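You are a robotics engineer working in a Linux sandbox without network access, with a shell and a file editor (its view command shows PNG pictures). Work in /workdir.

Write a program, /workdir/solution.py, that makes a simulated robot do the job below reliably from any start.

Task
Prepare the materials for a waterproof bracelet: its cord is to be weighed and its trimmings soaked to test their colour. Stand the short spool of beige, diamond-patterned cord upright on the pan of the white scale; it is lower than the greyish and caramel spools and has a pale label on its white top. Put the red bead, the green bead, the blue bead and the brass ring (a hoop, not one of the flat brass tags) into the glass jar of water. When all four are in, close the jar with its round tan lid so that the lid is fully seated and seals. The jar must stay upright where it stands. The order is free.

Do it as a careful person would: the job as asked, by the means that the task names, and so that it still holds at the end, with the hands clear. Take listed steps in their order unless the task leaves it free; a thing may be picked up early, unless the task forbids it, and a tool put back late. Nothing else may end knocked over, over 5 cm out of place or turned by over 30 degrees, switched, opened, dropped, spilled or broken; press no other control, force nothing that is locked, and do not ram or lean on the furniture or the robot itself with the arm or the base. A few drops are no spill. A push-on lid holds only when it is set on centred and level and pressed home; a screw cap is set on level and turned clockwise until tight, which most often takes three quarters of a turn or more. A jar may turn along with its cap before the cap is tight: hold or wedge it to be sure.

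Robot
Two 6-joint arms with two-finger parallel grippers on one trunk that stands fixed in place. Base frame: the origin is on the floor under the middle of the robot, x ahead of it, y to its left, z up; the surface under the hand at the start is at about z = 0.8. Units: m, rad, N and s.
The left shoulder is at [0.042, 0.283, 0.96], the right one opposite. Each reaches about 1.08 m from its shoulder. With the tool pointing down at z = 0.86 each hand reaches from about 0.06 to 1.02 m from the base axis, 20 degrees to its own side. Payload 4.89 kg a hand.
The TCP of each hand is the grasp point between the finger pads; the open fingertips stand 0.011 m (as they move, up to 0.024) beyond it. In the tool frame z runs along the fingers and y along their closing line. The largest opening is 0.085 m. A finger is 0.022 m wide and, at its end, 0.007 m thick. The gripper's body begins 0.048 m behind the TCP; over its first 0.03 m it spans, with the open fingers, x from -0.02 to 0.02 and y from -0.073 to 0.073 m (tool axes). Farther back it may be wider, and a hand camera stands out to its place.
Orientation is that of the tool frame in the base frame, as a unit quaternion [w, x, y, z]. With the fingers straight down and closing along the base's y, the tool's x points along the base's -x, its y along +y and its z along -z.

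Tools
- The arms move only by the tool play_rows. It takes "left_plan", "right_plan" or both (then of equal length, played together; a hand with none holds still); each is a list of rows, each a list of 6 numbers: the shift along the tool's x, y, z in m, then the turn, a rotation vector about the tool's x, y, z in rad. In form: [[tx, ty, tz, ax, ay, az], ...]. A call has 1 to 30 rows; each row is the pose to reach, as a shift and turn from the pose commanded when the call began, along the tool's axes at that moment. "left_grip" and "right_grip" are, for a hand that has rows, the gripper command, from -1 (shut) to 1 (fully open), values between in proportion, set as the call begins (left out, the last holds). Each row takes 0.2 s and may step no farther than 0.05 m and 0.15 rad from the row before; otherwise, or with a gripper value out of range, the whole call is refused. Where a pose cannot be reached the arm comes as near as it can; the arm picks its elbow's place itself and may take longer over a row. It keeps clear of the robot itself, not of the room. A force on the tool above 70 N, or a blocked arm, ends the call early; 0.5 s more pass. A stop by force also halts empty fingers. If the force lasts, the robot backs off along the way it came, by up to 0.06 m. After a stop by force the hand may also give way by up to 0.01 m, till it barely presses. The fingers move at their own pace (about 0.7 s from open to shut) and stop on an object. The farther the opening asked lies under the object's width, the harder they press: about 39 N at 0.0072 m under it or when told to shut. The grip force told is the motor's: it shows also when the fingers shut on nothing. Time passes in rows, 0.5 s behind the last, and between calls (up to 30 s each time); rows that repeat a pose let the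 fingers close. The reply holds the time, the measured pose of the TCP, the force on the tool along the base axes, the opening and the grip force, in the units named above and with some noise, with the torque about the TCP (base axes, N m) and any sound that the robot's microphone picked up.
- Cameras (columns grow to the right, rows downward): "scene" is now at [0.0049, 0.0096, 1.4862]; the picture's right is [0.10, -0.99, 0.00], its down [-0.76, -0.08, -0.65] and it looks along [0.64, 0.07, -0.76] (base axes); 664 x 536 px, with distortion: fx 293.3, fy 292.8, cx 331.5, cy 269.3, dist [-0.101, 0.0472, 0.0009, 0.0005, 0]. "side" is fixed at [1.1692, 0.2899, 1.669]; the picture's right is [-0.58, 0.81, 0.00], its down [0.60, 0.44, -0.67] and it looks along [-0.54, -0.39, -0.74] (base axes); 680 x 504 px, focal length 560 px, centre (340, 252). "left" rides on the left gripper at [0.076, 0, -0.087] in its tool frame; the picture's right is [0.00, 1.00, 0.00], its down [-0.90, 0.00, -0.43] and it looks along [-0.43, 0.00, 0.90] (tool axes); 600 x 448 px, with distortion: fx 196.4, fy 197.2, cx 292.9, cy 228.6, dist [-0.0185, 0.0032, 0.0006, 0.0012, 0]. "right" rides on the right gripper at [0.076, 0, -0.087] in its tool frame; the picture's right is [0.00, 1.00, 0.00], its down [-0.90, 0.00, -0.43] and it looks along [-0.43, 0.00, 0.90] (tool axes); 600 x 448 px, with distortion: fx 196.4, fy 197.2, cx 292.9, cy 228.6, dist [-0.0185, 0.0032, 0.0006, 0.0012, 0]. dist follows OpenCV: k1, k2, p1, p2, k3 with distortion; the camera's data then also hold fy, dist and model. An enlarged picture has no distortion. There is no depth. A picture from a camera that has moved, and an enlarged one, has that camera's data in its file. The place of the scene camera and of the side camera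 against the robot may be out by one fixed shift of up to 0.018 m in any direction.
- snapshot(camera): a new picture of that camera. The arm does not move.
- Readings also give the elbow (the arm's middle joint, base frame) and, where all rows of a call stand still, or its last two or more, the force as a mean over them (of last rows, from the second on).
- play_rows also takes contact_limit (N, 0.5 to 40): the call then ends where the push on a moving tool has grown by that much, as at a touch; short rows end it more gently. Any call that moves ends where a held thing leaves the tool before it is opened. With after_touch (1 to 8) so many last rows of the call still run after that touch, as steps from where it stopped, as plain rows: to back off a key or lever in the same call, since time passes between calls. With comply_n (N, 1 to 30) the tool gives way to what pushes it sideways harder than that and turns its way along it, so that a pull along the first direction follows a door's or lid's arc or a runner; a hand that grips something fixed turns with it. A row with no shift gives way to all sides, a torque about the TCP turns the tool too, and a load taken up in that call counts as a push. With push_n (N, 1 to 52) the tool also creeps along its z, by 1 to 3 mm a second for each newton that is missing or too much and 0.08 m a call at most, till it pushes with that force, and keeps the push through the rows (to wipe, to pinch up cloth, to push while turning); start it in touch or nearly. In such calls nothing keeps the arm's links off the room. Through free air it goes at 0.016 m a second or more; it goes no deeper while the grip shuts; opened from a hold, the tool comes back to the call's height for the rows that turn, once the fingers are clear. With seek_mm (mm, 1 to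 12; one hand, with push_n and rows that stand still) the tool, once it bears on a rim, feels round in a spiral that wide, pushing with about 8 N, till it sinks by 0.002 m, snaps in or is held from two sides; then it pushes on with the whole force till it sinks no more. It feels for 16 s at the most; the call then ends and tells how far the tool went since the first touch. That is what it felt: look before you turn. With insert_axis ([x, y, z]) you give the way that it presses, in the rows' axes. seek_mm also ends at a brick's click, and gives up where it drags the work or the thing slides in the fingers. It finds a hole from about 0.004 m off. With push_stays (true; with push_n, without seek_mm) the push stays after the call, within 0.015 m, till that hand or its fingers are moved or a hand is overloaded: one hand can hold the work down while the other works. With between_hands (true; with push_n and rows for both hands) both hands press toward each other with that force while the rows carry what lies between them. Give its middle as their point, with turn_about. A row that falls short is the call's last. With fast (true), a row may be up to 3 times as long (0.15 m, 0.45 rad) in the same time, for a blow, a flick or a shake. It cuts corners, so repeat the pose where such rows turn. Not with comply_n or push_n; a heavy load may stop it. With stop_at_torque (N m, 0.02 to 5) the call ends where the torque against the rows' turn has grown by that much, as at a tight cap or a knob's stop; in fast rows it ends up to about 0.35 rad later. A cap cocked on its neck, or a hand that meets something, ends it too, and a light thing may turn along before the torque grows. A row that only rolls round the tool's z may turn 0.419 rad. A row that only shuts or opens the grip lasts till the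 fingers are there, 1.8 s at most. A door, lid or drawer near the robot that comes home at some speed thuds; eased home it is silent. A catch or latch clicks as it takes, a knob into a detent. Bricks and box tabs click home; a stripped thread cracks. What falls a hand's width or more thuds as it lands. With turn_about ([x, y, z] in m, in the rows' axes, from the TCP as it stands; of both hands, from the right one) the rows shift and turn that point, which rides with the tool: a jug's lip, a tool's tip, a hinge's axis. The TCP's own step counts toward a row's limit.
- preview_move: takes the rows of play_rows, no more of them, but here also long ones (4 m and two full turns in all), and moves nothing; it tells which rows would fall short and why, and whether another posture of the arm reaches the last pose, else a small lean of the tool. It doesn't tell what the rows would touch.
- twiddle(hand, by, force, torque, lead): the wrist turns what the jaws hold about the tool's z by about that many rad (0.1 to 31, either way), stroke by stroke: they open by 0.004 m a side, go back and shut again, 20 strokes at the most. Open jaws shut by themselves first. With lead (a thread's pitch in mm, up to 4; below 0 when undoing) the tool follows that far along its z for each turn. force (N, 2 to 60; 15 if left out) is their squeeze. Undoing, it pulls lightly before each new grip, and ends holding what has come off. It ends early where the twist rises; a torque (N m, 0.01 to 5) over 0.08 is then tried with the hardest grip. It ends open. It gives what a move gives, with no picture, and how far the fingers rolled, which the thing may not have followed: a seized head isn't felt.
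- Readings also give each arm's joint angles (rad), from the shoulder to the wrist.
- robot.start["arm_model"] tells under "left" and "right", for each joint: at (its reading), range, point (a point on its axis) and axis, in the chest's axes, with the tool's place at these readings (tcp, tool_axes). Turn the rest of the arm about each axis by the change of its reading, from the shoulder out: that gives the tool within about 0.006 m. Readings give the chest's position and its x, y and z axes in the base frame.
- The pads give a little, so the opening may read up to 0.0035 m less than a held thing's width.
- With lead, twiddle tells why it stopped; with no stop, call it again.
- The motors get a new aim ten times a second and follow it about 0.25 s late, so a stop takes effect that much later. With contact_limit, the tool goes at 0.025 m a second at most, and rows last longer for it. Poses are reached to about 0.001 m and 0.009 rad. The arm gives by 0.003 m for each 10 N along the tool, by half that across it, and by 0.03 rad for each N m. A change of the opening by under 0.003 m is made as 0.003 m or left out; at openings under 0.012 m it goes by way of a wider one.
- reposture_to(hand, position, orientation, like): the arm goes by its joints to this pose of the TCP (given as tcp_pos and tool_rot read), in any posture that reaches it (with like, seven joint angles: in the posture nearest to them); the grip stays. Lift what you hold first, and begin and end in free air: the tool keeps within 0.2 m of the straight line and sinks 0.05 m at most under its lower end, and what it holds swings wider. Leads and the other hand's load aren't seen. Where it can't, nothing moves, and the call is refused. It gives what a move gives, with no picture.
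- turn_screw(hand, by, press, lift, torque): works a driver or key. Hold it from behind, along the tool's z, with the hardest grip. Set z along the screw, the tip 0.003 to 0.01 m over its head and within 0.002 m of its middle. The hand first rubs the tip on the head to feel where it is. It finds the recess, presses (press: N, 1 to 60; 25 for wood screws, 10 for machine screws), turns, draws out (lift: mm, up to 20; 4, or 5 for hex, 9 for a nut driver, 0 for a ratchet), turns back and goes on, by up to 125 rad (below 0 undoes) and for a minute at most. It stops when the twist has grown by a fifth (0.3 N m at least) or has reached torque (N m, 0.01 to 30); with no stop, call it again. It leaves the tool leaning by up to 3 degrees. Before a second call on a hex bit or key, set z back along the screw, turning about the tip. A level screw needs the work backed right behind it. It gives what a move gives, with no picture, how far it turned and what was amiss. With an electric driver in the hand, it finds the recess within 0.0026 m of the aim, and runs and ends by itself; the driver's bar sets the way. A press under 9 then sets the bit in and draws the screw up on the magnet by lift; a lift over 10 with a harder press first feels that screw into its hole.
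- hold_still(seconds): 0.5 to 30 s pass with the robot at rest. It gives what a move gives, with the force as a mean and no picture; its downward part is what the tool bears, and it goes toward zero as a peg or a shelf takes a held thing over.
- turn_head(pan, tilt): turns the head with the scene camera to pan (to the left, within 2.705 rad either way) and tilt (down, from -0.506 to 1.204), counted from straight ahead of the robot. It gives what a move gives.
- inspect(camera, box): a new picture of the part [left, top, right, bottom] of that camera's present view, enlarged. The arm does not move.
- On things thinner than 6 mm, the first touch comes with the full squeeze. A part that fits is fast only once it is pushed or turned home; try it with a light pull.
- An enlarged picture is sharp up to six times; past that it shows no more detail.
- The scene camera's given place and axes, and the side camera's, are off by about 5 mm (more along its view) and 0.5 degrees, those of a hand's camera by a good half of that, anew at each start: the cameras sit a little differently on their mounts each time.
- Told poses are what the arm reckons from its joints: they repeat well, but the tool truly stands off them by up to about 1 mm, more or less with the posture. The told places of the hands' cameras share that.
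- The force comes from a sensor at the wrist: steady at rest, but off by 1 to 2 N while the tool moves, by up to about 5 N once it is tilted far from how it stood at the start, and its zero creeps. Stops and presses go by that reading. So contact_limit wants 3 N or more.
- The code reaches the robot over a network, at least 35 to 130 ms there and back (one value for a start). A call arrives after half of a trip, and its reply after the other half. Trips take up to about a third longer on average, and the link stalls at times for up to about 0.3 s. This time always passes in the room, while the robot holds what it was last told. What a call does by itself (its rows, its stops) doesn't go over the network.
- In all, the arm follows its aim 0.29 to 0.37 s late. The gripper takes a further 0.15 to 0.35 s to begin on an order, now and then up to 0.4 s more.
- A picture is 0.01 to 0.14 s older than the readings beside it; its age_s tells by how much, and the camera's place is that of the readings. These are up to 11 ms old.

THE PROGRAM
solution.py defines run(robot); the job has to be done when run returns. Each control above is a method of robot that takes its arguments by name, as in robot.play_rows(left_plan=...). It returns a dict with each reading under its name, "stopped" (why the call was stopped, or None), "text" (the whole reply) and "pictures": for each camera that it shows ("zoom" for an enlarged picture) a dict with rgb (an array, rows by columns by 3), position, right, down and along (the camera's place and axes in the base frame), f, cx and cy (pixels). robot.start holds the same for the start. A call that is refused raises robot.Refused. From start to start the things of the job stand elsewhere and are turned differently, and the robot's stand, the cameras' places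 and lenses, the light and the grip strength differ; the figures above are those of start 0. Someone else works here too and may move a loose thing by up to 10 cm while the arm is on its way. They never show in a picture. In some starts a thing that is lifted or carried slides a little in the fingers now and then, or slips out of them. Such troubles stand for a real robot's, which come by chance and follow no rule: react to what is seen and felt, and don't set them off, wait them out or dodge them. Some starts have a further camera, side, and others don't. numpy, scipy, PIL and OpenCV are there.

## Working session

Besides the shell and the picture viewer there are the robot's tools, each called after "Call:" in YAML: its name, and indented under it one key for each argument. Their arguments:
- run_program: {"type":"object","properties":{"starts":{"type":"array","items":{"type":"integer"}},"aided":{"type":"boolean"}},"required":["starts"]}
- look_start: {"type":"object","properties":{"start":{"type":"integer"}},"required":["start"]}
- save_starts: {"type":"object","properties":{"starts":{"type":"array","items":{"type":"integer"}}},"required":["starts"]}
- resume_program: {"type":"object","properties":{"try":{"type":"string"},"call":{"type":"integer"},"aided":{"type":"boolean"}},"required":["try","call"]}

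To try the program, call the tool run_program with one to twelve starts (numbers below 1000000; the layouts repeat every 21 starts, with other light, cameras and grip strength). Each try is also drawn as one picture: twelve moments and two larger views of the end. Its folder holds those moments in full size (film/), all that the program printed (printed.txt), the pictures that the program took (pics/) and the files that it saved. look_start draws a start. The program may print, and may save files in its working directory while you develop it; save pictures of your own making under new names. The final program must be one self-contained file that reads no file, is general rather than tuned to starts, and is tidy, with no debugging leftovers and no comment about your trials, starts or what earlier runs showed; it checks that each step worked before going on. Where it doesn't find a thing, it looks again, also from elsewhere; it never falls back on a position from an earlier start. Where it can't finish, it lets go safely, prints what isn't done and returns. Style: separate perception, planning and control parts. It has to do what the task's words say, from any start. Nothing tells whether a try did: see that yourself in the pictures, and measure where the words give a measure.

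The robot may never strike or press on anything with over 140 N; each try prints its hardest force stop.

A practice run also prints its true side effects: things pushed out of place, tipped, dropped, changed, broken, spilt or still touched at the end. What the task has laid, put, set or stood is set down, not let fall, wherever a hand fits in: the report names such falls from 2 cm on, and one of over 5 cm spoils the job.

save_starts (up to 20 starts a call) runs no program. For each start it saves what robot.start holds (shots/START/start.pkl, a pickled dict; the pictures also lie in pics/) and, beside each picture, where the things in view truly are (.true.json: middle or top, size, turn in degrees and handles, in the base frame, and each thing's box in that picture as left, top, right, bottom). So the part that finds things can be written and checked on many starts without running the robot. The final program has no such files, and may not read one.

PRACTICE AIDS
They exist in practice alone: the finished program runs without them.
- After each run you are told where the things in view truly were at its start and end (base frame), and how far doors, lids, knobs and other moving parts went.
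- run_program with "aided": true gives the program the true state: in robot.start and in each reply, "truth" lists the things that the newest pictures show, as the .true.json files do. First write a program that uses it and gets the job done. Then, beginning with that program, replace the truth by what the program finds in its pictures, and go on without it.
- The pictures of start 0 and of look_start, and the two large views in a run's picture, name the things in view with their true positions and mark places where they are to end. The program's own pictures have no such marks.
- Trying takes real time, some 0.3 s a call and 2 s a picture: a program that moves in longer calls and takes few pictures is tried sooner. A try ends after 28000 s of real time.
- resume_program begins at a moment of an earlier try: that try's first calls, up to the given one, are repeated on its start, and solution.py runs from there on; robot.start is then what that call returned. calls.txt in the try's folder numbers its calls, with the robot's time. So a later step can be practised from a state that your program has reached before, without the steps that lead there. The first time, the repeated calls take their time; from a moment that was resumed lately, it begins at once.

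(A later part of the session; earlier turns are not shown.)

View /tmp/a.png

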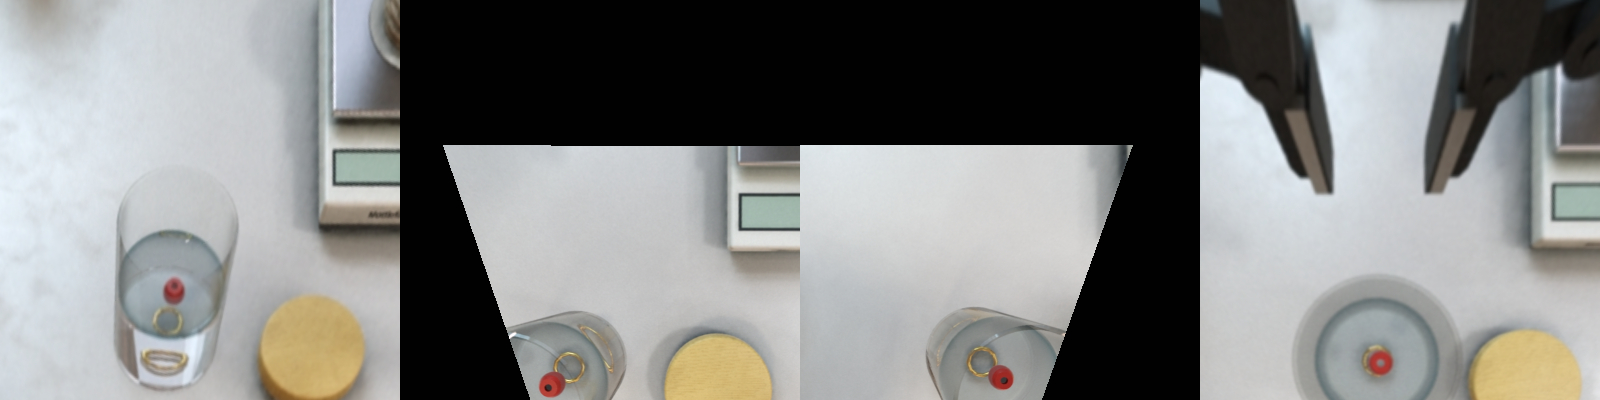

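```bash
cd /workdir; ls runs/033_start224; cat runs/033_start224/printed.txt; ls runs/033_start224/pics | grep -v json | tr '\n' ' '; cat dev/ev_224.py
```

```text
calls.txt
film
film.png
pics
printed.txt
solution.py
green bead in the jar: stopped in row 13 (left hand): the held thing left the tool; the commanded pose is now the measured one
green bead in the jar: the green bead is nowhere to be seen
green bead in the jar: the green bead is nowhere to be seen
green bead in the jar: the green bead is nowhere to be seen
green bead in the jar: the green bead is nowhere to be seen
green bead in the jar: the green bead is nowhere to be seen
green bead in the jar: the green bead is nowhere to be seen
green bead in the jar: the green bead is nowhere to be seen
blue bead in the jar: the fingers did not close on it
blue bead in the jar: stopped in row 5 (left hand): the held thing left the tool; the commanded pose is now the measured one
Not done: green bead in the jar, jar closed
000_left.png 000_right.png 000_scene.png 000_side.png 002_zoom.png 003_zoom.png 004_zoom.png 005_zoom.png 008_zoom.png 010_zoom.png 014_zoom.png 017_zoom.png 019_zoom.png 022_zoom.png 023_zoom.png 024_zoom.png 031_zoom.png 034_zoom.png 038_zoom.png 040_zoom.png 046_zoom.png 048_zoom.png 050_zoom.png 053_zoom.png 058_zoom.png 060_zoom.png 063_zoom.png 069_zoom.png 071_zoom.png 073_zoom.png 082_zoom.png 097_zoom.png 098_zoom.png 101_zoom.png 102_zoom.png 104_zoom.png 106_zoom.png 111_zoom.png 123_zoom.png 131_zoom.png 132_zoom.png 136_zoom.png 138_zoom.png 143_zoom.png 154_zoom.png 165_zoom.png 166_zoom.png 169_zoom.png 171_zoom.png 176_zoom.png 190_zoom.png 191_zoom.png 194_zoom.png 196_zoom.png 197_zoom.png 198_zoom.png 199_zoom.png 202_zoom.png 204_zoom.png 206_zoom.png 209_zoom.png 211_zoom.png 214_zoom.png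 217_zoom.png 219_zoom.png 221_zoom.png 225_zoom.png 227_zoom.png 229_zoom.png 232_zoom.png 234_zoom.png 238_zoom.png 240_zoom.png 242_zoom.png 245_zoom.png 246_zoom.png 249_zoom.png 250_zoom.png 251_zoom.png 252_zoom.png 254_zoom.png 256_zoom.png 258_zoom.png 261_zoom.png 264_zoom.png 266_zoom.png 269_zoom.png 271_zoom.png 273_zoom.png 277_zoom.png 279_zoom.png 281_zoom.png 284_zoom.png 286_zoom.png 290_zoom.png 292_zoom.png 294_zoom.png 297_zoom.png 298_zoom.png 300_zoom.png 301_zoom.png 302_zoom.png 303_zoom.png 305_zoom.png 308_zoom.png 310_zoom.png 313_zoom.png 315_zoom.png 317_zoom.png 320_zoom.png 322_zoom.png 325_zoom.png 328_zoom.png 330_zoom.png 332_zoom.png 335_zoom.png 337_zoom.png 341_zoom.png 343_zoom.png 345_zoom.png 348_zoom.png 349_zoom.png 351_zoom.png 352_zoom.png 353_zoom.png 354_zoom.png 356_zoom.png 359_zoom.png 361_zoom.png 364_zoom.png 366_zoom.png 368_zoom.png 371_zoom.png 373_zoom.png 375_zoom.png 379_zoom.png 381_zoom.png 383_zoom.png 386_zoom.png 388_zoom.png 391_zoom.png 393_zoom.png 396_zoom.png 399_zoom.png 400_zoom.png 402_zoom.png 403_zoom.png 404_zoom.png 405_zoom.png 407_zoom.png 409_zoom.png 411_zoom.png 414_zoom.png 417_zoom.png 419_zoom.png 422_zoom.png 424_zoom.png 426_zoom.png 429_zoom.png 431_zoom.png 433_zoom.png 436_zoom.png 439_zoom.png 442_zoom.png 444_zoom.png 446_zoom.png 449_zoom.png 450_zoom.png 452_zoom.png 453_zoom.png 454_zoom.png 455_zoom.png 457_zoom.png 459_zoom.png 462_zoom.png 465_zoom.png 467_zoom.png 469_zoom.png 472_zoom.png 474_zoom.png 476_zoom.png 479_zoom.png 481_zoom.png 483_zoom.png 487_zoom.png 489_zoom.png 492_zoom.png 494_zoom.png 496_zoom.png 499_zoom.png 500_zoom.png 502_zoom.png 503_zoom.png 504_zoom.png 505_zoom.png 507_zoom.png 509_zoom.png 512_zoom.png 515_zoom.png 517_zoom.png 519_zoom.png 522_zoom.png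 524_zoom.png 526_zoom.png 529_zoom.png 531_zoom.png 533_zoom.png 537_zoom.png 539_zoom.png 542_zoom.png 544_zoom.png 546_zoom.png 549_zoom.png 550_zoom.png 553_zoom.png 555_zoom.png 559_zoom.png 569_zoom.png 570_zoom.png 573_zoom.png 575_zoom.png 579_zoom.png 592_zoom.png 593_zoom.png 596_zoom.png 598_zoom.png 602_zoom.png 611_zoom.png 621_zoom.png 622_zoom.png 624_zoom.png 625_zoom.png 627_zoom.png 628_zoom.png from ev_hover import *
d='/workdir/runs/033_start224'
F=[f for f in sorted(glob.glob(d+'/pics/*.png'),key=lambda f:int(f.split('/')[-1].split('_')[0])) if '/000_' not in f]
print(len(F))
bead=np.array([.731,-.116,.808]); P=[loadpic(f) for f in F]; C=[Camera(p) for p in P]
head=[i for i,c in enumerate(C) if c.position[2]>1.35]
groups=[head[i:i+4] for i in range(0,len(head),4)]
ims=[]
for g in groups[:3]:
    v=View([P[i] for i in g],[C[i] for i in g])
    print([F[i].split('/')[-1] for i in g][:1],[s.foot.round(3)[:2].tolist() for s in sight('green bead',v,*WORK_AREA)][:6])
    if g is groups[0]: print('tall',[(t.middle.round(3)[:2].tolist(),round(t.share,2)) for t in tall_spools(v,*WORK_AREA)]); print('scale',sight(SCALE,v,*WORK_AREA))
    if g is groups[1]:
        ims.append(Plan(v,bead,.2,.808,.001).colours); first=g[-1]
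for i in range(first+1,first+24):
    v=View([P[i]],[C[i]]); px=C[i].pixels(bead)
    if (px>0).all() and (px<C[i].size).all():
        print(F[i].split('/')[-1],C[i].position.round(2),[s.foot.round(3)[:2].tolist() for s in sight('green bead',v,bead,.13)],[s.foot.round(3)[:2].tolist() for s in sight('green bead',v,bead,.04)])
        if len(ims)<4: ims.append(Plan(v,bead,.2,.808,.001).colours)
cv2.imwrite('/tmp/a.png',np.hstack([np.clip(i[:400,:400]*200,0,255).astype(np.uint8)[::-1,::-1,::-1] for i in ims]))
```

```bash
cd /workdir; cat dev/src/52_job.py
```

```text
ATTEMPTS = 8
TRIMMINGS = (RING, *BEADS)
SQUEEZE, PRESSES = 16, (32, 40)  # the forces with which the lid is held and pressed home


def attempt(goal, action):
    """The result of an action, or None if it ran into trouble."""
    try:
        return action()
    except Trouble as trouble:
        print(f"{goal}: {trouble}")
        return None


def achieve(goal, act, check):
    """Tries a step until its check holds; returns whether it does."""
    for _ in range(ATTEMPTS):
        attempt(goal, act)
        if attempt(goal, check):
            return True
    return False


class Job:
    """The steps of the job, each with its check."""

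    def __init__(self, robot):
        self.body = Body(robot)
        self.scout = Scout(self.body)

    def foot(self, name):
        """Where a thing was last seen; one that is not known is looked for first."""
        if name not in self.scout.seen:
            self.scout.find(name)
        return self.scout.seen[name].foot

    def prepare(self):
        """Calibrates the hand cameras and measures what stands in the way."""
        scout = self.scout
        scout.survey()
        for hand in reversed(HANDS):
            achieve(f"{hand} camera calibrated", lambda: scout.calibrate(hand), lambda: hand in scout.calibrated)
        for name in (SCALE, JAR, SPOOL):
            attempt(f"{name} found", lambda: scout.find(name))
        if SPOOL in scout.seen:
            scout.map_spools()

    def bear(self, hand, way, **options):
        """Carries a held thing along a way and makes sure that it is still held."""
        stopped = self.body.steer({hand: way}, **options)
        if stopped or not self.body.holds(hand):
            raise Trouble(stopped or "the thing slipped out of the fingers")

    # The spool

    def pinch_spool(self, hand, pinch):
        body = self.body
        body.travel({hand: body.arms[hand].within_reach(at_height(pinch, TRAVEL_HEIGHT))})
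        body.grip(PINCH_OPENING, hand)
        body.move({hand: shifted(pinch, 0.02 * UP - 0.08 * tool_axes(pinch)[:, 2])})
        self.scout.confirm(SPOOL, hand)
        body.move({hand: shifted(pinch, 0.02 * UP)})
        body.settle({hand: shifted(pinch, 0.012 * UP)})
        if body.feel({hand: pinch}):
            raise Trouble("the finger missed the spool's bore")
        body.settle({hand: pinch})
        body.grip(PINCH_WIDTH - 0.012, hand)
        if not -0.002 < body.opening(hand) - PINCH_WIDTH < 0.0009:
            body.grip(PINCH_OPENING, hand)
            raise Trouble("the pinch does not sit on the spool")

    def weigh_spool(self):
        body, scout = self.body, self.scout
        pan = self.foot(SCALE)
        scout.find(SPOOL)
        spool = scout.seen[SPOOL]
        goals = [pan] + [pan + np.r_[0.015 * heading(bearing(arm.base - pan)), 0.0] for arm in body.arms.values()]
        hand, grip, route, angles = plan_carry(body.arms, *spool, goals, scout.obstacles(SPOOL))
        way, floor = placed(grip, route, angles), TABLE
        self.pinch_spool(hand, placed(grip, spool.foot, angles[0]))
        try:
            self.bear(hand, way[:1], step=0.006)
            self.bear(hand, way, rounded=True)
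            scout.seen[SPOOL], floor = Sighting(at_height(route[-1], PAN_TOP)), PAN_TOP
        finally:
            if body.holds(hand):
                body.feel({hand: at_height(body.aim[hand], grip[2] + floor - 0.002)})
            body.grip(PINCH_OPENING, hand)
            body.move({hand: shifted(body.pose(hand), 0.03 * UP)}, GENTLE)

    def spool_is_on_pan(self):
        self.scout.find(SPOOL)
        if self.foot(SPOOL)[2] != PAN_TOP:
            return False
        self.scout.find(SCALE)
        return distance(self.foot(SPOOL), self.foot(SCALE)) < PAN_HALF - SPOOL_RADIUS

    # The trimmings

    def pick(self, name):
        """Takes a bead or the ring off the table; returns the hand that holds it."""
        body, scout = self.body, self.scout
        view, width = scout.find(name), 2 * RADIUS[name]
        foot, opening = self.foot(name), width + 0.013
        hand = scout.nearest_hand(foot)
        stand = plan_pick(body.arms[hand], body.pose(hand), foot, opening, scout.obstacles(),
                          litter_round(view, foot, RADIUS[name]))
        body.grip(opening, hand)
        body.travel({hand: body.arms[hand].within_reach(at_height(stand, TRAVEL_HEIGHT))})
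        if body.feel({hand: shifted(stand, 0.06 * UP)}, 8, 0.01):
            raise Trouble("the hand met something on its way down")
        stand = shifted(stand, scout.confirm(name, hand) - foot)
        body.settle({hand: shifted(stand, 0.025 * UP)})
        if not body.feel({hand: shifted(stand, 0.006 * UP)}, step=0.005):
            body.feel({hand: shifted(stand, -0.005 * UP)})
        if body.pose(hand)[2] > stand[2] + 0.002:
            raise Trouble("the fingers came down on something")
        body.grip(width - 0.009, hand)
        if not body.holds(hand) or body.opening(hand) > width + 0.004:
            body.grip(opening, hand)
            raise Trouble("the fingers did not close on it")
        body.grip(body.opening(hand) - 0.0022, hand)  # a round thing that is squeezed hard can shoot away
        return hand

    def release_in_jar(self, hand, width, jar):
        """Carries a small thing low, so that it cannot fall far, lifts it over the rim and lets it go inside."""
        body, scout, arm = self.body, self.scout, self.body.arms[hand]
        opening = width + 0.006
        release = plan_release(arm, body.pose(hand), jar, opening, scout.obstacles(JAR))
        above = at_height(release, JAR_RIM + 0.055)
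        lifted, beside = plan_low_leg(arm, body.pose(hand), jar, opening, scout.obstacles())
        self.bear(hand, lifted)
        self.bear(hand, beside, contact_limit=5)
        self.bear(hand, plan_transit(arm, beside, above), step=BRISK)
        scout.confirm_jar(hand)
        body.settle({hand: at_height(release, JAR_RIM + 0.035)})
        if body.feel({hand: release}, 4, 0.005):
            raise Trouble("the hand stopped short in the jar's mouth")
        body.grip(opening, hand)
        body.move({hand: above})

    def soak(self, name):
        body, width, jar = self.body, 2 * RADIUS[name], self.foot(JAR)
        hand = self.pick(name)
        taken = body.pose(hand)
        try:
            self.release_in_jar(hand, width, jar)
        except Trouble:
            if body.holds(hand):
                body.travel({hand: shifted(taken, 0.02 * UP)})
                body.feel({hand: taken})
                body.grip(width + 0.006, hand)
            raise

    # The lid

    def cradle_lid(self, cradle, lid, angle):
        """Squeezes the lid between the hands; returns their gap and a function that tells the squeeze."""
        body = self.body
        body.travel({})
        body.grip(CRADLE_OPENING, *HANDS)
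        body.travel(cradle.poses(at_height(lid, TRAVEL_HEIGHT), angle, CRADLE_WIDE))
        body.move(cradle.poses(lid + 0.11 * UP, angle, CRADLE_GAP))
        body.move(cradle.poses(lid + 0.06 * UP, angle, CRADLE_GAP))
        self.scout.confirm(LID, self.scout.nearest_hand(lid))
        body.settle(cradle.poses(lid + 0.03 * UP, angle, CRADLE_GAP))
        if body.feel(cradle.poses(lid, angle, CRADLE_GAP), 4, 0.005):
            raise Trouble("a hand came down on something")
        body.settle(cradle.poses(lid, angle, 0.004))
        body.rest()
        free = {hand: body.force(hand) for hand in HANDS}

        def squeeze():
            return min(np.linalg.norm((body.force(hand) - free[hand])[:2]) for hand in HANDS)
        for gap in np.arange(-0.005, -0.0125, -0.001):
            body.steer(cradle.poses(lid, angle, gap), CREEPING)
            if squeeze() > SQUEEZE:
                return gap, squeeze
        raise Trouble("the lid is not between the hands")

    def carry_lid(self, lid, goal, cradle, route, angles):
        """Carries the lid from where it lies to a place on the table or to its seat on the jar."""
        body = self.body
        try:
            gap, squeeze = self.cradle_lid(cradle, lid, angles[0])
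            for place, angle, step in ((lid + 0.01 * UP, angles[0], 0.004), (route[0], angles[0], GENTLE),
                                       (route, angles, GENTLE), (goal + 0.016 * UP, angles[-1], GENTLE)):
                stopped = body.steer(cradle.poses(place, angle, gap), step, rounded=True)
                if squeeze() < SQUEEZE / 2:
                    raise Trouble("the lid slipped out of the hands")
                if stopped:
                    body.feel({hand: at_height(body.aim[hand], TABLE) for hand in HANDS}, 5)
                    raise Trouble(stopped)
            self.scout.seen[LID] = Sighting(goal)
            self.centre_lid(goal)
            body.feel({hand: shifted(body.aim[hand], -0.02 * UP) for hand in HANDS}, 5)
        finally:
            self.part_hands()

    def centre_lid(self, goal):
        """Takes out what the arms give under the squeeze, so that the held lid is level and over its goal."""
        body = self.body
        for _ in range(3):
            corners = {hand: place_of(CRADLE_CORNER, body.pose(hand)) for hand in HANDS}
            middle = np.mean(list(corners.values()), axis=0)
            errors = {hand: np.r_[(goal - middle)[:2], middle[2] - corners[hand][2]] for hand in HANDS}
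            if np.abs(list(errors.values())).max() < 0.0005:
                break
            body.steer({hand: shifted(body.aim[hand], errors[hand]) for hand in HANDS}, CREEPING)

    def part_hands(self):
        """Draws the leaning hands back from what they held, and parks them."""
        body = self.body
        apart = {hand: shifted(body.pose(hand), np.r_[-0.015 * heading(bearing(body.pose(hand)[4:])), 0.0])
                 for hand in HANDS}
        if body.steer(apart, 0.005):
            body.move(apart, 0.005)
        body.move({hand: at_height(apart[hand], max(apart[hand][2], TRAVEL_HEIGHT)) for hand in HANDS})
        body.travel({})

    def touch_lid(self):
        """Sets shut fingers on the middle of the lid; returns the hand and how far too high the lid lies."""
        body, lid = self.body, self.foot(LID)
        hand = self.scout.nearest_hand(lid)
        obstacles = self.scout.obstacles(LID) if lid[2] == TABLE else []
        touch = plan_pick(body.arms[hand], body.pose(hand), lid, 0.0, obstacles, [], lid[2] + LID_TOP - TABLE)
        body.grip(0.0, hand)
        body.travel({hand: shifted(touch, 0.03 * UP)})
        body.settle({hand: shifted(touch, 0.02 * UP)})
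        if not body.feel({hand: shifted(touch, -0.005 * UP)}):
            raise Trouble("the fingers did not meet the lid")
        return hand, body.pose(hand)[2] - touch[2]

    def drag_lid(self, place):
        """Slides the lid over the table under the fingertips."""
        body = self.body
        hand, _ = self.touch_lid()
        body.steer({hand: shifted(body.aim[hand], place - self.foot(LID))}, 0.008, push_n=6)
        body.move({hand: shifted(body.pose(hand), 0.03 * UP)}, GENTLE)
        self.scout.seen[LID] = Sighting(place)

    def plan_lid(self, lid, goal):
        return plan_cradle(self.body.arms, lid, goal, self.foot(JAR), self.scout.obstacles(LID, JAR))

    def put_lid_on(self):
        """Sets the lid on the jar, after sliding it to where both hands fit round it if need be."""
        scout = self.scout
        scout.find(JAR)
        seat = at_height(scout.between_hands(JAR), TABLE + LID_RISE)
        if not self.plan_lid(self.foot(LID), seat):
            places = scout.places_for_lid()
            self.drag_lid(plan_drag(self.body.arms, self.foot(LID), places, seat, scout.obstacles(LID, JAR)))
            scout.find(LID)
        lid = scout.between_hands(LID)
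        plan = self.plan_lid(lid, seat)
        if not plan:
            raise Trouble("the two hands cannot get round the lid")
        self.body.snaps = 0
        self.carry_lid(lid, seat, *plan)

    def take_lid_off(self):
        """Lays a lid that will not go home back on the table."""
        self.scout.find(LID)
        for place in self.scout.places_for_lid():
            plan = self.plan_lid(self.foot(LID), place)
            if plan:
                return self.carry_lid(self.foot(LID), place, *plan)
        raise Trouble("there is no place for the lid")

    def seat_lid(self):
        """Presses the lid home if it lies in the jar's mouth; returns whether it has snapped in."""
        for force in PRESSES:
            self.scout.find(LID)
            if not self.lid_is_on_jar():
                raise Trouble("the lid is not on the jar")
            hand, proud = self.touch_lid()
            if proud > 0.003:
                return False
            self.body.press(hand, force)
            if self.body.snaps:
                return True
        return False

    def lid_is_on_jar(self):
        return self.foot(LID)[2] > TABLE and distance(self.foot(LID), self.foot(JAR)) < JAR_RADIUS

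    def close_jar(self):
        self.scout.find(LID)
        if not self.lid_is_on_jar():
            self.put_lid_on()
        if not self.seat_lid():
            self.take_lid_off()

    def lid_is_home(self):
        return self.body.snaps > 0 and self.lid_is_on_jar() and self.touch_lid()[1] < 0.002

    def do(self):
        """Does all steps; returns the goals that were not reached."""
        weighed, closed = "spool on the scale", "jar closed"
        attempt("things found", self.prepare)
        done = {weighed: achieve(weighed, self.weigh_spool, self.spool_is_on_pan)}
        for name in TRIMMINGS:
            goal = f"{name} in the jar"
            done[goal] = achieve(goal, lambda: self.soak(name), lambda: self.scout.sees_in_jar(name))
        soaking = all(done[f"{name} in the jar"] for name in TRIMMINGS)
        done[closed] = soaking and achieve(closed, self.close_jar, self.lid_is_home)
        if not attempt(weighed, self.spool_is_on_pan):
            done[weighed] = achieve(weighed, self.weigh_spool, self.spool_is_on_pan)
        attempt("hands clear", lambda: self.body.travel({}))
        return [goal for goal, reached in done.items() if not reached]


def run(robot):
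    undone = Job(robot).do()
    print("Not done: " + ", ".join(undone) if undone else "All done.")
```

```bash
cd /workdir; cat dev/src/50_scout.py; sed -n 170,200p runs/033_start224/calls.txt | cut -c1-220
```

```text
# ------------------------------------------------------------------------------------------------
# The job
# ------------------------------------------------------------------------------------------------

TOUR = [np.array([x, y, TABLE]) for x in (0.45, 0.65, 0.85) for y in (-0.4, -0.2, 0.0, 0.2, 0.4)]
WIDE, CLOSE = 0.12, 0.03  # how far beyond a thing's own size a look reaches


class Scout:
    """Carries the hand cameras to where they see things, and remembers what they saw."""

    def __init__(self, body):
        self.body, self.eyes = body, Eyes(body.robot, dict(body.aim))
        self.seen, self.rough_spools, self.spools, self.calibrated = {}, [], [], set()

    def nearest_hand(self, place):
        return min(HANDS, key=lambda hand: distance(place, self.body.arms[hand].base))

    def obstacles(self, *without):
        """The things that stand in the way, as last seen."""
        cylinders = self.spools + (scale_obstacles(self.seen[SCALE]) if SCALE in self.seen else [])
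        for name, height in ((JAR, JAR_RIM - TABLE), (LID, LID_TOP - TABLE), (SPOOL, HUB_HEIGHT)):
            if name in self.seen and name not in without:
                x, y, z = self.seen[name].foot
                cylinders.append((x, y, RADIUS[name], z + height))
        return cylinders

    def view(self, hand, foot, half, height=0.02):
        return self.eyes.from_hand(hand, self.body.pose(hand), foot + height * UP, half)

    def look(self, foot, slanted=False, hand=None, roll=None):
        """Brings a hand camera over a place; returns the hand, or None if the place is out of reach."""
        hand = hand or self.nearest_hand(foot)
        pose = plan_look(self.body.arms[hand], self.body.pose(hand)[3] if roll is None else roll, foot, slanted)
        if pose is None:
            return None
        self.body.travel({hand: pose})
        return hand

    def spot(self, name, hand, foot, margin):
        """Takes a picture from where a hand is; returns it and the thing's sighting nearest to a place."""
        half = RADIUS[name] + margin
        view = self.view(hand, foot, half, {SPOOL: FLANGE_HEIGHT, JAR: WATER_LEVEL - TABLE}.get(name, 0.005))
        sightings = sight(name, view, foot, half)
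        if name in BEADS:
            sightings = [bead for bead in sightings
                         if all(distance(bead.foot, (x, y)) > radius for x, y, radius, _ in self.obstacles(LID))]
        if name == SPOOL:  # from above, the neighbours look the same
            sightings = [spool for spool in sightings if distance(spool.foot, foot) < 0.08]
        return view, min(sightings, key=lambda sighting: distance(sighting.foot, foot), default=None)

    def overview(self):
        self.body.travel({})
        return self.eyes.overview()

    def candidates(self, name, view, centre, half):
        """What could be a thing in a wide view, as far as it is within reach; the spool must show its beige side."""
        reach = 0.93 if name in BEADS else 1.06
        return [sighting for sighting in sight(name, view, centre, half)
                if min(distance(sighting.foot, arm.base) for arm in self.body.arms.values()) < reach
                and (name != SPOOL or beige_share(view, sighting.foot + FLANGE_HEIGHT * UP) > 0.6)]

    def survey(self):
        """Notes roughly where everything is."""
        overview = self.overview()
        for name in RADIUS:
            self.seen.update((name, sighting) for sighting in self.candidates(name, overview, *WORK_AREA)[:1])
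        self.rough_spools = tall_spools(overview, *WORK_AREA)
        self.spools = spool_obstacles(self.rough_spools, [])

    def guesses(self, name):
        """Where a thing may be: where it was last seen, where the head sees it, where the hands see it on a tour."""
        if name in self.seen:
            yield self.seen[name]
        yield from self.candidates(name, self.overview(), *WORK_AREA)[:3]
        for place in TOUR:
            hand = self.look(place, slanted=name == SPOOL)
            if hand:
                half = RADIUS[name] + (2 * WIDE if name == SPOOL else WIDE)
                yield from self.candidates(name, self.view(hand, place, half), place, half)[:2]

    def find(self, name):
        """Looks for a thing until a close look shows it; returns that view."""
        for foot, _ in self.guesses(name):
            for margin in (WIDE, CLOSE):
                hand = self.look(foot, slanted=name == SPOOL)
                view, sighting = self.spot(name, hand, foot, margin) if hand else (None, None)
                if sighting is None:
                    break
                foot = sighting.foot
            else:
                self.seen[name] = sighting
                return view
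        self.seen.pop(name, None)
        raise Trouble(f"the {name} is nowhere to be seen")

    def between_hands(self, name):
        """The mean of the places at which the two arms, each a little off, reckon a thing that has been found."""
        foot = self.seen[name].foot
        other = next(hand for hand in HANDS if hand != self.nearest_hand(foot))
        sighting = self.spot(name, other, foot, CLOSE)[1] if self.look(foot, hand=other) else None
        return (foot + sighting.foot) / 2 if sighting and np.linalg.norm(sighting.foot - foot) < 0.005 else foot

    def confirm(self, name, hand):
        """Makes sure from where a hand is that a thing has stayed in its place; returns that place."""
        foot = self.seen[name].foot
        sighting = self.spot(name, hand, foot, CLOSE)[1]
        if sighting is None or distance(sighting.foot, foot) > 0.005:
            raise Trouble(f"the {name} is no longer where it was")
        return sighting.foot

    def calibrate(self, hand):
        """Finds how a hand's camera sits on its mount by looking at the lid from several sides."""
        self.find(LID)
        foot, sightings = self.seen[LID].foot, []
        for pose in plan_calibration(self.body.arms[hand], at_height(foot, LID_TOP)):
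            self.body.travel({hand: pose})
            view = self.view(hand, foot, 0.075)
            for lid in find_lids(view, foot, 0.075)[:1]:
                near_side = ((lid.edge - lid.middle) * (view.position - lid.edge))[:, :2].sum(1) < -0.0002
                sightings.append((self.body.pose(hand), view.position, lid.edge[near_side]))
        if len(sightings) >= 2:
            shift, turn, misfit = fit_mount(sightings)
            if misfit < 0.0008:
                self.eyes.mounts[hand] = shift, turn
                self.calibrated.add(hand)

    def map_spools(self):
        """Measures where the spools round the beige one stand, from two sides since the fingers hide some."""
        foot, near = self.seen[SPOOL].foot, []
        for roll in (np.pi / 2, -np.pi / 2):
            hand = self.look(foot + 0.1 * UP, roll=roll)
            near += tall_spools(self.view(hand, foot, 0.3, FLANGE_HEIGHT), foot, 0.3) if hand else []
        self.spools = [spool for spool in spool_obstacles(self.rough_spools, near) if distance(spool[:2], foot) > 0.07]

    def places_for_lid(self):
        """Where else on the table the lid could lie, the nearest place first."""
        return [place for place in bare_places(self.overview(), self.seen[LID].foot)
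                if lid_gaps(place, self.obstacles(LID)) > 0.02]

    def confirm_jar(self, hand):
        """Makes sure from above its mouth that the jar has stayed in its place."""
        foot = self.seen[JAR].foot
        if not shows_jar_at(self.view(hand, foot, JAR_RADIUS + CLOSE, WATER_LEVEL - TABLE), foot):
            raise Trouble("the jar is no longer where it was")

    def sees_in_jar(self, name):
        view = self.find(JAR)
        return shows_in_jar(name, view, self.seen[JAR].foot)
170 328.0 s inspect
171 330.5 s play_rows
172 330.6 s inspect
173 334.3 s play_rows
174 339.0 s play_rows
175 339.0 s inspect
176 341.5 s play_rows
177 341.6 s inspect
178 344.1 s play_rows
179 344.2 s inspect
180 347.1 s play_rows
181 350.4 s play_rows
182 350.4 s inspect
183 352.5 s play_rows
184 352.7 s inspect
185 355.0 s play_rows
186 355.1 s inspect
187 359.2 s play_rows
188 364.1 s play_rows
189 364.1 s inspect
190 366.7 s play_rows
191 366.7 s inspect
192 369.2 s play_rows
193 369.3 s inspect
194 372.6 s play_rows
195 376.7 s play_rows
196 376.7 s inspect
197 379.4 s play_rows
198 379.5 s inspect
199 384.0 s play_rows
200 388.9 s play_rows
```

View /workdir/runs/033_start224/film.png

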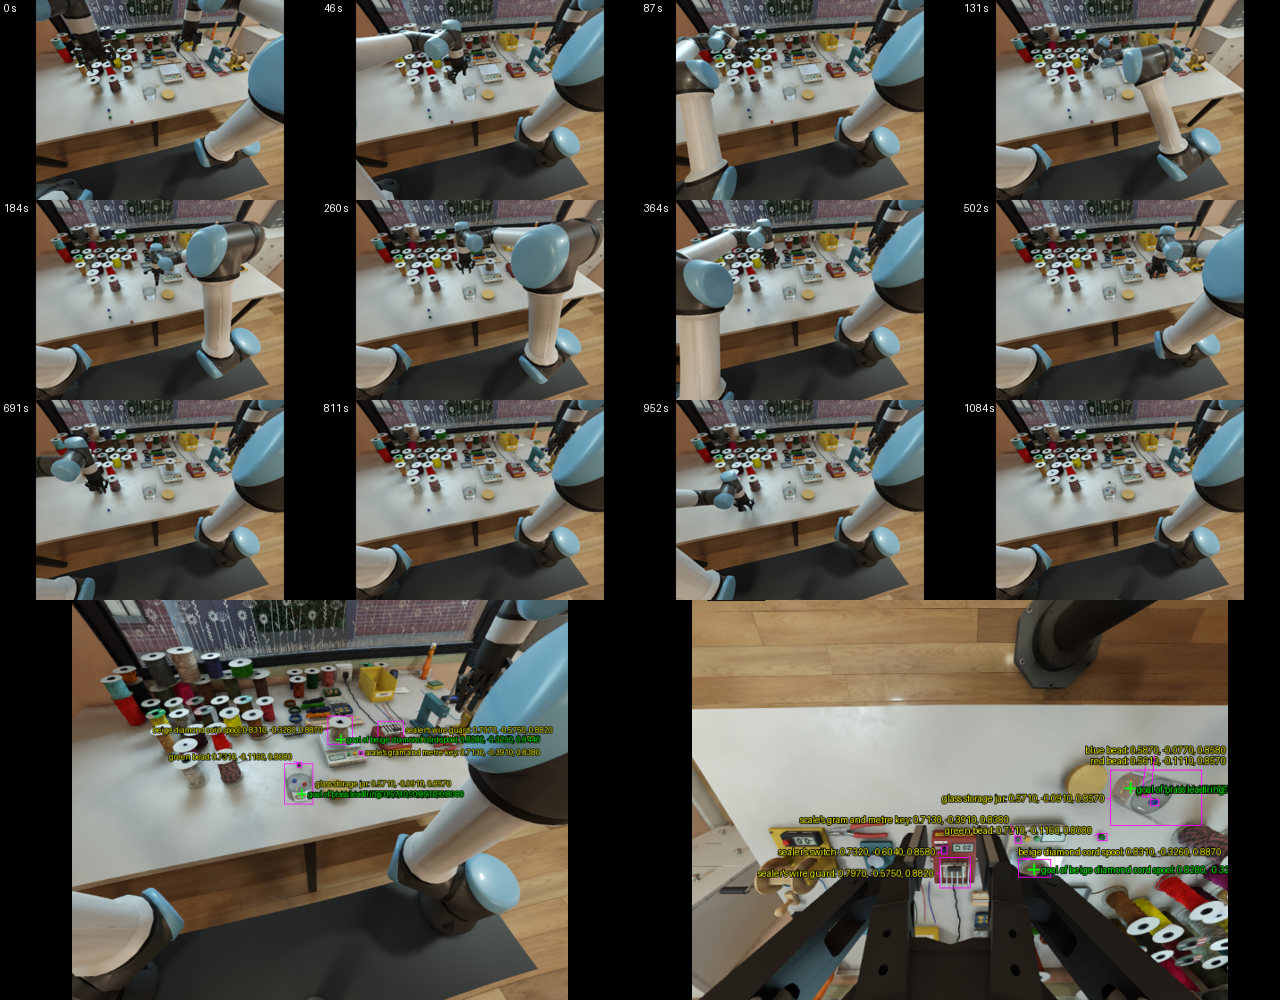

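```bash
cd /workdir; ls runs/033_start224/film; python3 - <<'E'
import cv2,glob,numpy as np
F=sorted(glob.glob('/workdir/runs/033_start224/film/*.png'))
ims=[]
for f in F:
    im=cv2.imread(f); print(f,im.shape)
    if im.shape[1]==664: 
        c=im[190:290,260:360]; ims.append(cv2.resize(c,None,fx=3,fy=3,interpolation=cv2.INTER_CUBIC))
ims=ims[4:12]
cv2.imwrite('/tmp/a.png',np.vstack([np.hstack(ims[:4]),np.hstack(ims[4:8])]))
E
cat dev/ev_hover.py | head -40
```

```text
00_0s.png
01_46s.png
02_87s.png
03_131s.png
04_184s.png
05_260s.png
06_364s.png
07_502s.png
08_691s.png
09_811s.png
10_952s.png
11_1084s.png
/workdir/runs/033_start224/film/00_0s.png (400, 640, 3)
/workdir/runs/033_start224/film/01_46s.png (400, 640, 3)
/workdir/runs/033_start224/film/02_87s.png (400, 640, 3)
/workdir/runs/033_start224/film/03_131s.png (400, 640, 3)
/workdir/runs/033_start224/film/04_184s.png (400, 640, 3)
/workdir/runs/033_start224/film/05_260s.png (400, 640, 3)
/workdir/runs/033_start224/film/06_364s.png (400, 640, 3)
/workdir/runs/033_start224/film/07_502s.png (400, 640, 3)
/workdir/runs/033_start224/film/08_691s.png (400, 640, 3)
/workdir/runs/033_start224/film/09_811s.png (400, 640, 3)
/workdir/runs/033_start224/film/10_952s.png (400, 640, 3)
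/workdir/runs/033_start224/film/11_1084s.png (400, 640, 3)
import sys,glob,re,json
sys.path.insert(0,'/workdir/dev')
from common import loadpic
exec(''.join(open(f).read() for f in sorted(glob.glob('/workdir/dev/src/[0-4]*.py'))))
def events(d):
    """pairs the log's picture lines with the picture files, in order"""
    L=open(d+'/log.txt').read().split('\n'); F=[f for f in sorted(glob.glob(d+'/pics/*.png'),key=lambda f:int(f.split('/')[-1].split('_')[0])) if '/000_' not in f]
    k=0; pose={}; mounts={h:(np.zeros(3),np.zeros(3)) for h in HANDS}; last=None
    for i,l in enumerate(L):
        for h,p in re.findall(r' ([lr])\d+:(\[[^\]]*\])',l): pose[{'l':'left','r':'right'}[h]]=np.array(json.loads(p))
        m=re.search(r'fit_mount.*-> \((\[.*?\]), (\[.*?\])',l)
        if m: mounts[last]=(np.array(json.loads(m[1])),np.array(json.loads(m[2])))
        m=re.search(r'picture (\w+)',l)
        if m:
            f=F[k]; k+=1; last=m[1]
            s=re.search(r'spot\((.*?), (\w+), (\[.*?\]), ([\d.]+)\) -> (.*)',L[i+1])
            if s: yield dict(file=f,name=s[1],hand=s[2],foot=np.array(json.loads(s[3])),margin=float(s[4]),result=s[5],pose=pose.get(last),mount=mounts[last])
def eview(e):
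    p=loadpic(e['file']); c=Camera(p); A=tool_axes(e['pose']); sh,tu=e['mount']
    return View([p],[c.moved(turns(A@tu),A@sh,c.position)])
if __name__=='__main__':
  for d in sorted(glob.glob('/workdir/runs/017_*')):
    for e in events(d):
        if e['name']==JAR and e['pose'][2]<0.975:
            v=eview(e); r=round_edge(v,at_height(e['foot'],WATER_LEVEL),WATER_RADIUS,0.005,lambda c:-np.log(c[...,0]))
            print(e['file'][-30:],e['result'][:40],((r.middle-e['foot'])[:2]*1000).round(1),round(r.radius,4),round(r.share,2))Traceback (most recent call last):
  File "<stdin>", line 9, in <module>
    return _nx.concatenate(arrs, 1, dtype=dtype, casting=casting)
           ~~~~~~~~~~~~~~~^^^^^^^^^^^^^^^^^^^^^^^^^^^^^^^^^^^^^^^
ValueError: need at least one array to concatenate
```

```bash
cd /workdir; python3 - <<'E'
import cv2,glob,numpy as np
F=sorted(glob.glob('/workdir/runs/033_start224/film/*.png'))
ims=[]
for f in F:
    im=cv2.imread(f)
    c=im[140:220,260:340]; ims.append(cv2.resize(c,None,fx=4,fy=4,interpolation=cv2.INTER_CUBIC))
ims=ims[4:12]
cv2.imwrite('/tmp/a.png',np.vstack([np.hstack(ims[:4]),np.hstack(ims[4:8])]))
E
```

```text
(no output)
```

View /tmp/a.png

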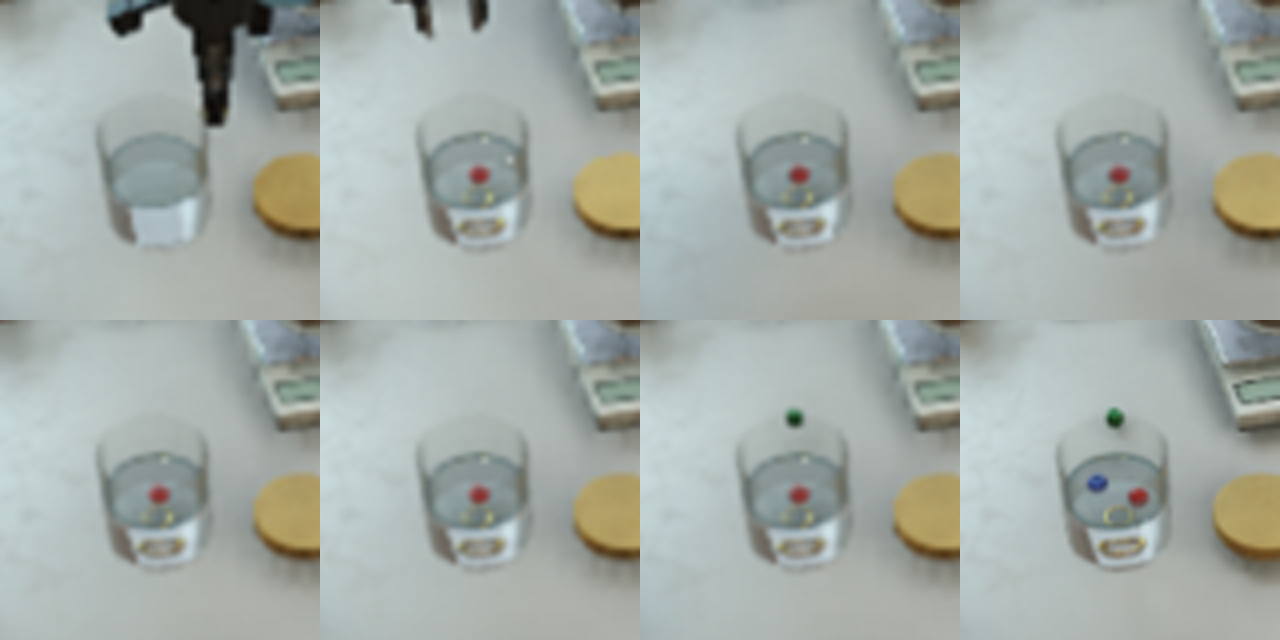

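```bash
cd /workdir; cat dev/src/40_control.py; awk '$2>255 && $2<325' runs/033_start224/calls.txt | tr '\n' ';'
```

```text
# ------------------------------------------------------------------------------------------------
# Control
# ------------------------------------------------------------------------------------------------

ROW_TURN, ROWS_PER_CALL = 0.13, 21
BRISK, GENTLE, CREEPING = 0.04, 0.015, 0.003  # the length of a row
PARKED = {hand: np.array([0.48, SIDE[hand] * 0.58, 1.17, 0.0, 0.0, 0.0]) for hand in HANDS}


def ramp(rows):
    """Shares of the way for a move worth so many full rows, with a gentle start and end."""
    for count in itertools.count(1):
        order = np.arange(1, count + 1)
        steps = np.minimum(1.0, np.minimum(order, order[::-1]) / 3)
        if steps.sum() >= rows:
            return np.cumsum(steps) / steps.sum()


def paced(corners, step):
    """Evenly paced poses [row, hand] along straight legs through corners [corner, hand]."""
    change = np.diff(corners, axis=0)
    turn = abs(change[..., 3]) + np.linalg.norm(change[..., 4:], axis=-1)
    rows = np.maximum(np.linalg.norm(change[..., :3], axis=-1) / step, turn / min(ROW_TURN, 5 * step)).max(1)
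    total = np.r_[0.0, np.cumsum(rows + 1e-6)]
    return interpolate.interp1d(total / total[-1], corners, axis=0)(np.minimum(ramp(total[-1]), 1.0))


def rows_from(start, poses):
    """The poses as shifts and turns in the tool frame of the start pose."""
    axes = tool_axes(start)
    turn = Rotation.from_matrix(axes.T @ tool_axes(poses)).as_rotvec()
    return np.hstack([(poses[:, :3] - start[:3]) @ axes, turn]).round(6).tolist()


class Body:
    """Moves the arms and keeps the newest readings."""

    def __init__(self, robot):
        self.robot, self.reading, self.snaps = robot, robot.start, 0
        self.arms = {hand: Arm(hand, robot.start) for hand in HANDS}
        self.aim = {hand: self.pose(hand) for hand in HANDS}
        self.asked = dict.fromkeys(HANDS, MAX_OPENING)

    def call(self, control, **arguments):
        try:
            self.reading = getattr(self.robot, control)(**arguments)
        except self.robot.Refused as refusal:
            raise Trouble(f"the robot refused a move: {refusal}") from refusal
        self.snaps += any(line.startswith("heard") and "snap" in line for line in self.reading["text"].splitlines())
        return self.reading["stopped"]

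    def pose(self, hand):
        axes = Rotation.from_quat(np.roll(self.reading[hand + "_tool_rot"], -1)).as_matrix()
        return self.arms[hand].unwound(pose_from_axes(self.reading[hand + "_tcp_pos"], axes))

    def force(self, hand):
        return np.array(self.reading[hand + "_force"])

    def opening(self, hand):
        return self.reading[hand + "_grip_width"]

    def follow(self, starts, ways, step, rounded=False, **options):
        """Plays each hand's way, slowing at its corners unless `rounded`; returns why it stopped, or None."""
        hands = list(ways)
        corners = np.array([[starts[hand]] + [self.arms[hand].unwound(pose) for pose in np.atleast_2d(ways[hand])]
                            for hand in hands]).swapaxes(0, 1)
        legs = [corners] if rounded else [corners[i:i + 2] for i in range(len(corners) - 1)]
        path = np.concatenate([corners[:1]] + [paced(leg, step) for leg in legs])
        for first in range(0, len(path) - 1, ROWS_PER_CALL):
            part = path[first:first + ROWS_PER_CALL + 1]
            plans = {hand + "_plan": rows_from(part[0, i], part[1:, i]) for i, hand in enumerate(hands)}
            if self.call("play_rows", **plans, **options):
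                self.aim.update({hand: self.pose(hand) for hand in hands})
                return self.reading["stopped"]
        self.aim.update(zip(hands, path[-1]))
        return None

    def move(self, ways, step=BRISK):
        """Moves hands through free air, from where they are measured to be.

        Fingers that come off something they rested on end a call early; the move then goes on.
        """
        for _ in range(3):
            stopped = self.follow({hand: self.pose(hand) for hand in ways}, ways, step)
            if not stopped or "left the tool" not in stopped:
                break
        if stopped:
            raise Trouble(stopped)

    def steer(self, ways, step=GENTLE, **options):
        """Moves hands on from their last aims, so that a push is kept; returns why it stopped, or None."""
        return self.follow(self.aim, ways, step, **options)

    def feel(self, ways, limit=3, step=CREEPING):
        """Moves slowly and stops at a touch; returns whether it stopped."""
        return bool(self.steer(ways, step, contact_limit=limit))

    def settle(self, poses):
        """Moves to poses near by and takes out what is left of the error."""
        for _ in range(2):
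            errors = np.array([self.pose(hand) - self.arms[hand].unwound(pose) for hand, pose in poses.items()])
            if abs(errors[:, :3]).max() > 0.0004 or abs(errors[:, 3:]).max() > 0.006:
                self.move(poses, GENTLE)

    def is_at(self, hand, pose):
        return abs(self.pose(hand) - self.arms[hand].unwound(pose)).max() < 0.008

    def travel(self, goals):
        """Brings hands to poses by way of the travel height, after parking a hand that has no goal."""
        for poses in ({hand: PARKED[hand] for hand in HANDS if hand not in goals}, goals):
            ways = {hand: plan_transit(self.arms[hand], self.pose(hand), pose)
                    for hand, pose in poses.items() if not self.is_at(hand, pose)}
            if ways:
                self.move(ways)

    def grip(self, opening, *hands):
        """Drives the fingers of these hands to an opening."""
        command = float(np.clip(2 * opening / MAX_OPENING - 1, -1, 1))
        self.call("play_rows", **{hand + "_plan": [[0.0] * 6] * 5 for hand in hands},
                  **{hand + "_grip": command for hand in hands})
        self.asked.update(dict.fromkeys(hands, opening))

    def holds(self, hand):
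        """Whether something keeps the fingers from the opening asked."""
        return self.opening(hand) > self.asked[hand] + 0.001

    def press(self, hand, force):
        """Pushes down from a touch until the push has grown to a force, and draws back."""
        touch = self.aim[hand]
        self.feel({hand: shifted(touch, -0.025 * UP)}, force)
        self.move({hand: shifted(touch, 0.02 * UP)}, GENTLE)

    def rest(self):
        self.call("hold_still", seconds=0.5)
133 255.5 s play_rows;134 259.8 s play_rows;135 259.8 s inspect;136 259.9 s inspect;137 264.3 s play_rows;138 268.0 s play_rows;139 268.0 s inspect;140 269.5 s play_rows;141 269.6 s inspect;142 271.7 s play_rows;143 273.6 s play_rows;144 278.7 s play_rows;145 278.7 s inspect;146 280.4 s play_rows;147 281.3 s play_rows;148 283.2 s play_rows;149 284.9 s play_rows;150 287.2 s play_rows;151 288.9 s play_rows;152 290.6 s play_rows;153 297.5 s play_rows;154 302.4 s play_rows;155 303.4 s play_rows;156 307.7 s play_rows;157 307.8 s inspect;158 307.9 s inspect;159 312.2 s play_rows;160 315.9 s play_rows;161 316.0 s inspect;162 319.7 s play_rows;163 319.8 s inspect;164 319.8 s inspect;165 319.9 s inspect;166 320.0 s inspect;167 324.6 s play_rows;168 324.6 s inspect;
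```

```bash
cd /workdir; cat > solution.py <<'E'
import cv2
def run(robot):
    print(robot.start["text"])
    r = robot.hold_still(seconds=0.5)
    print(r["text"])
    r = robot.snapshot(camera="left")
    print(r["text"][:300])
E
```

```text
(no output)
```

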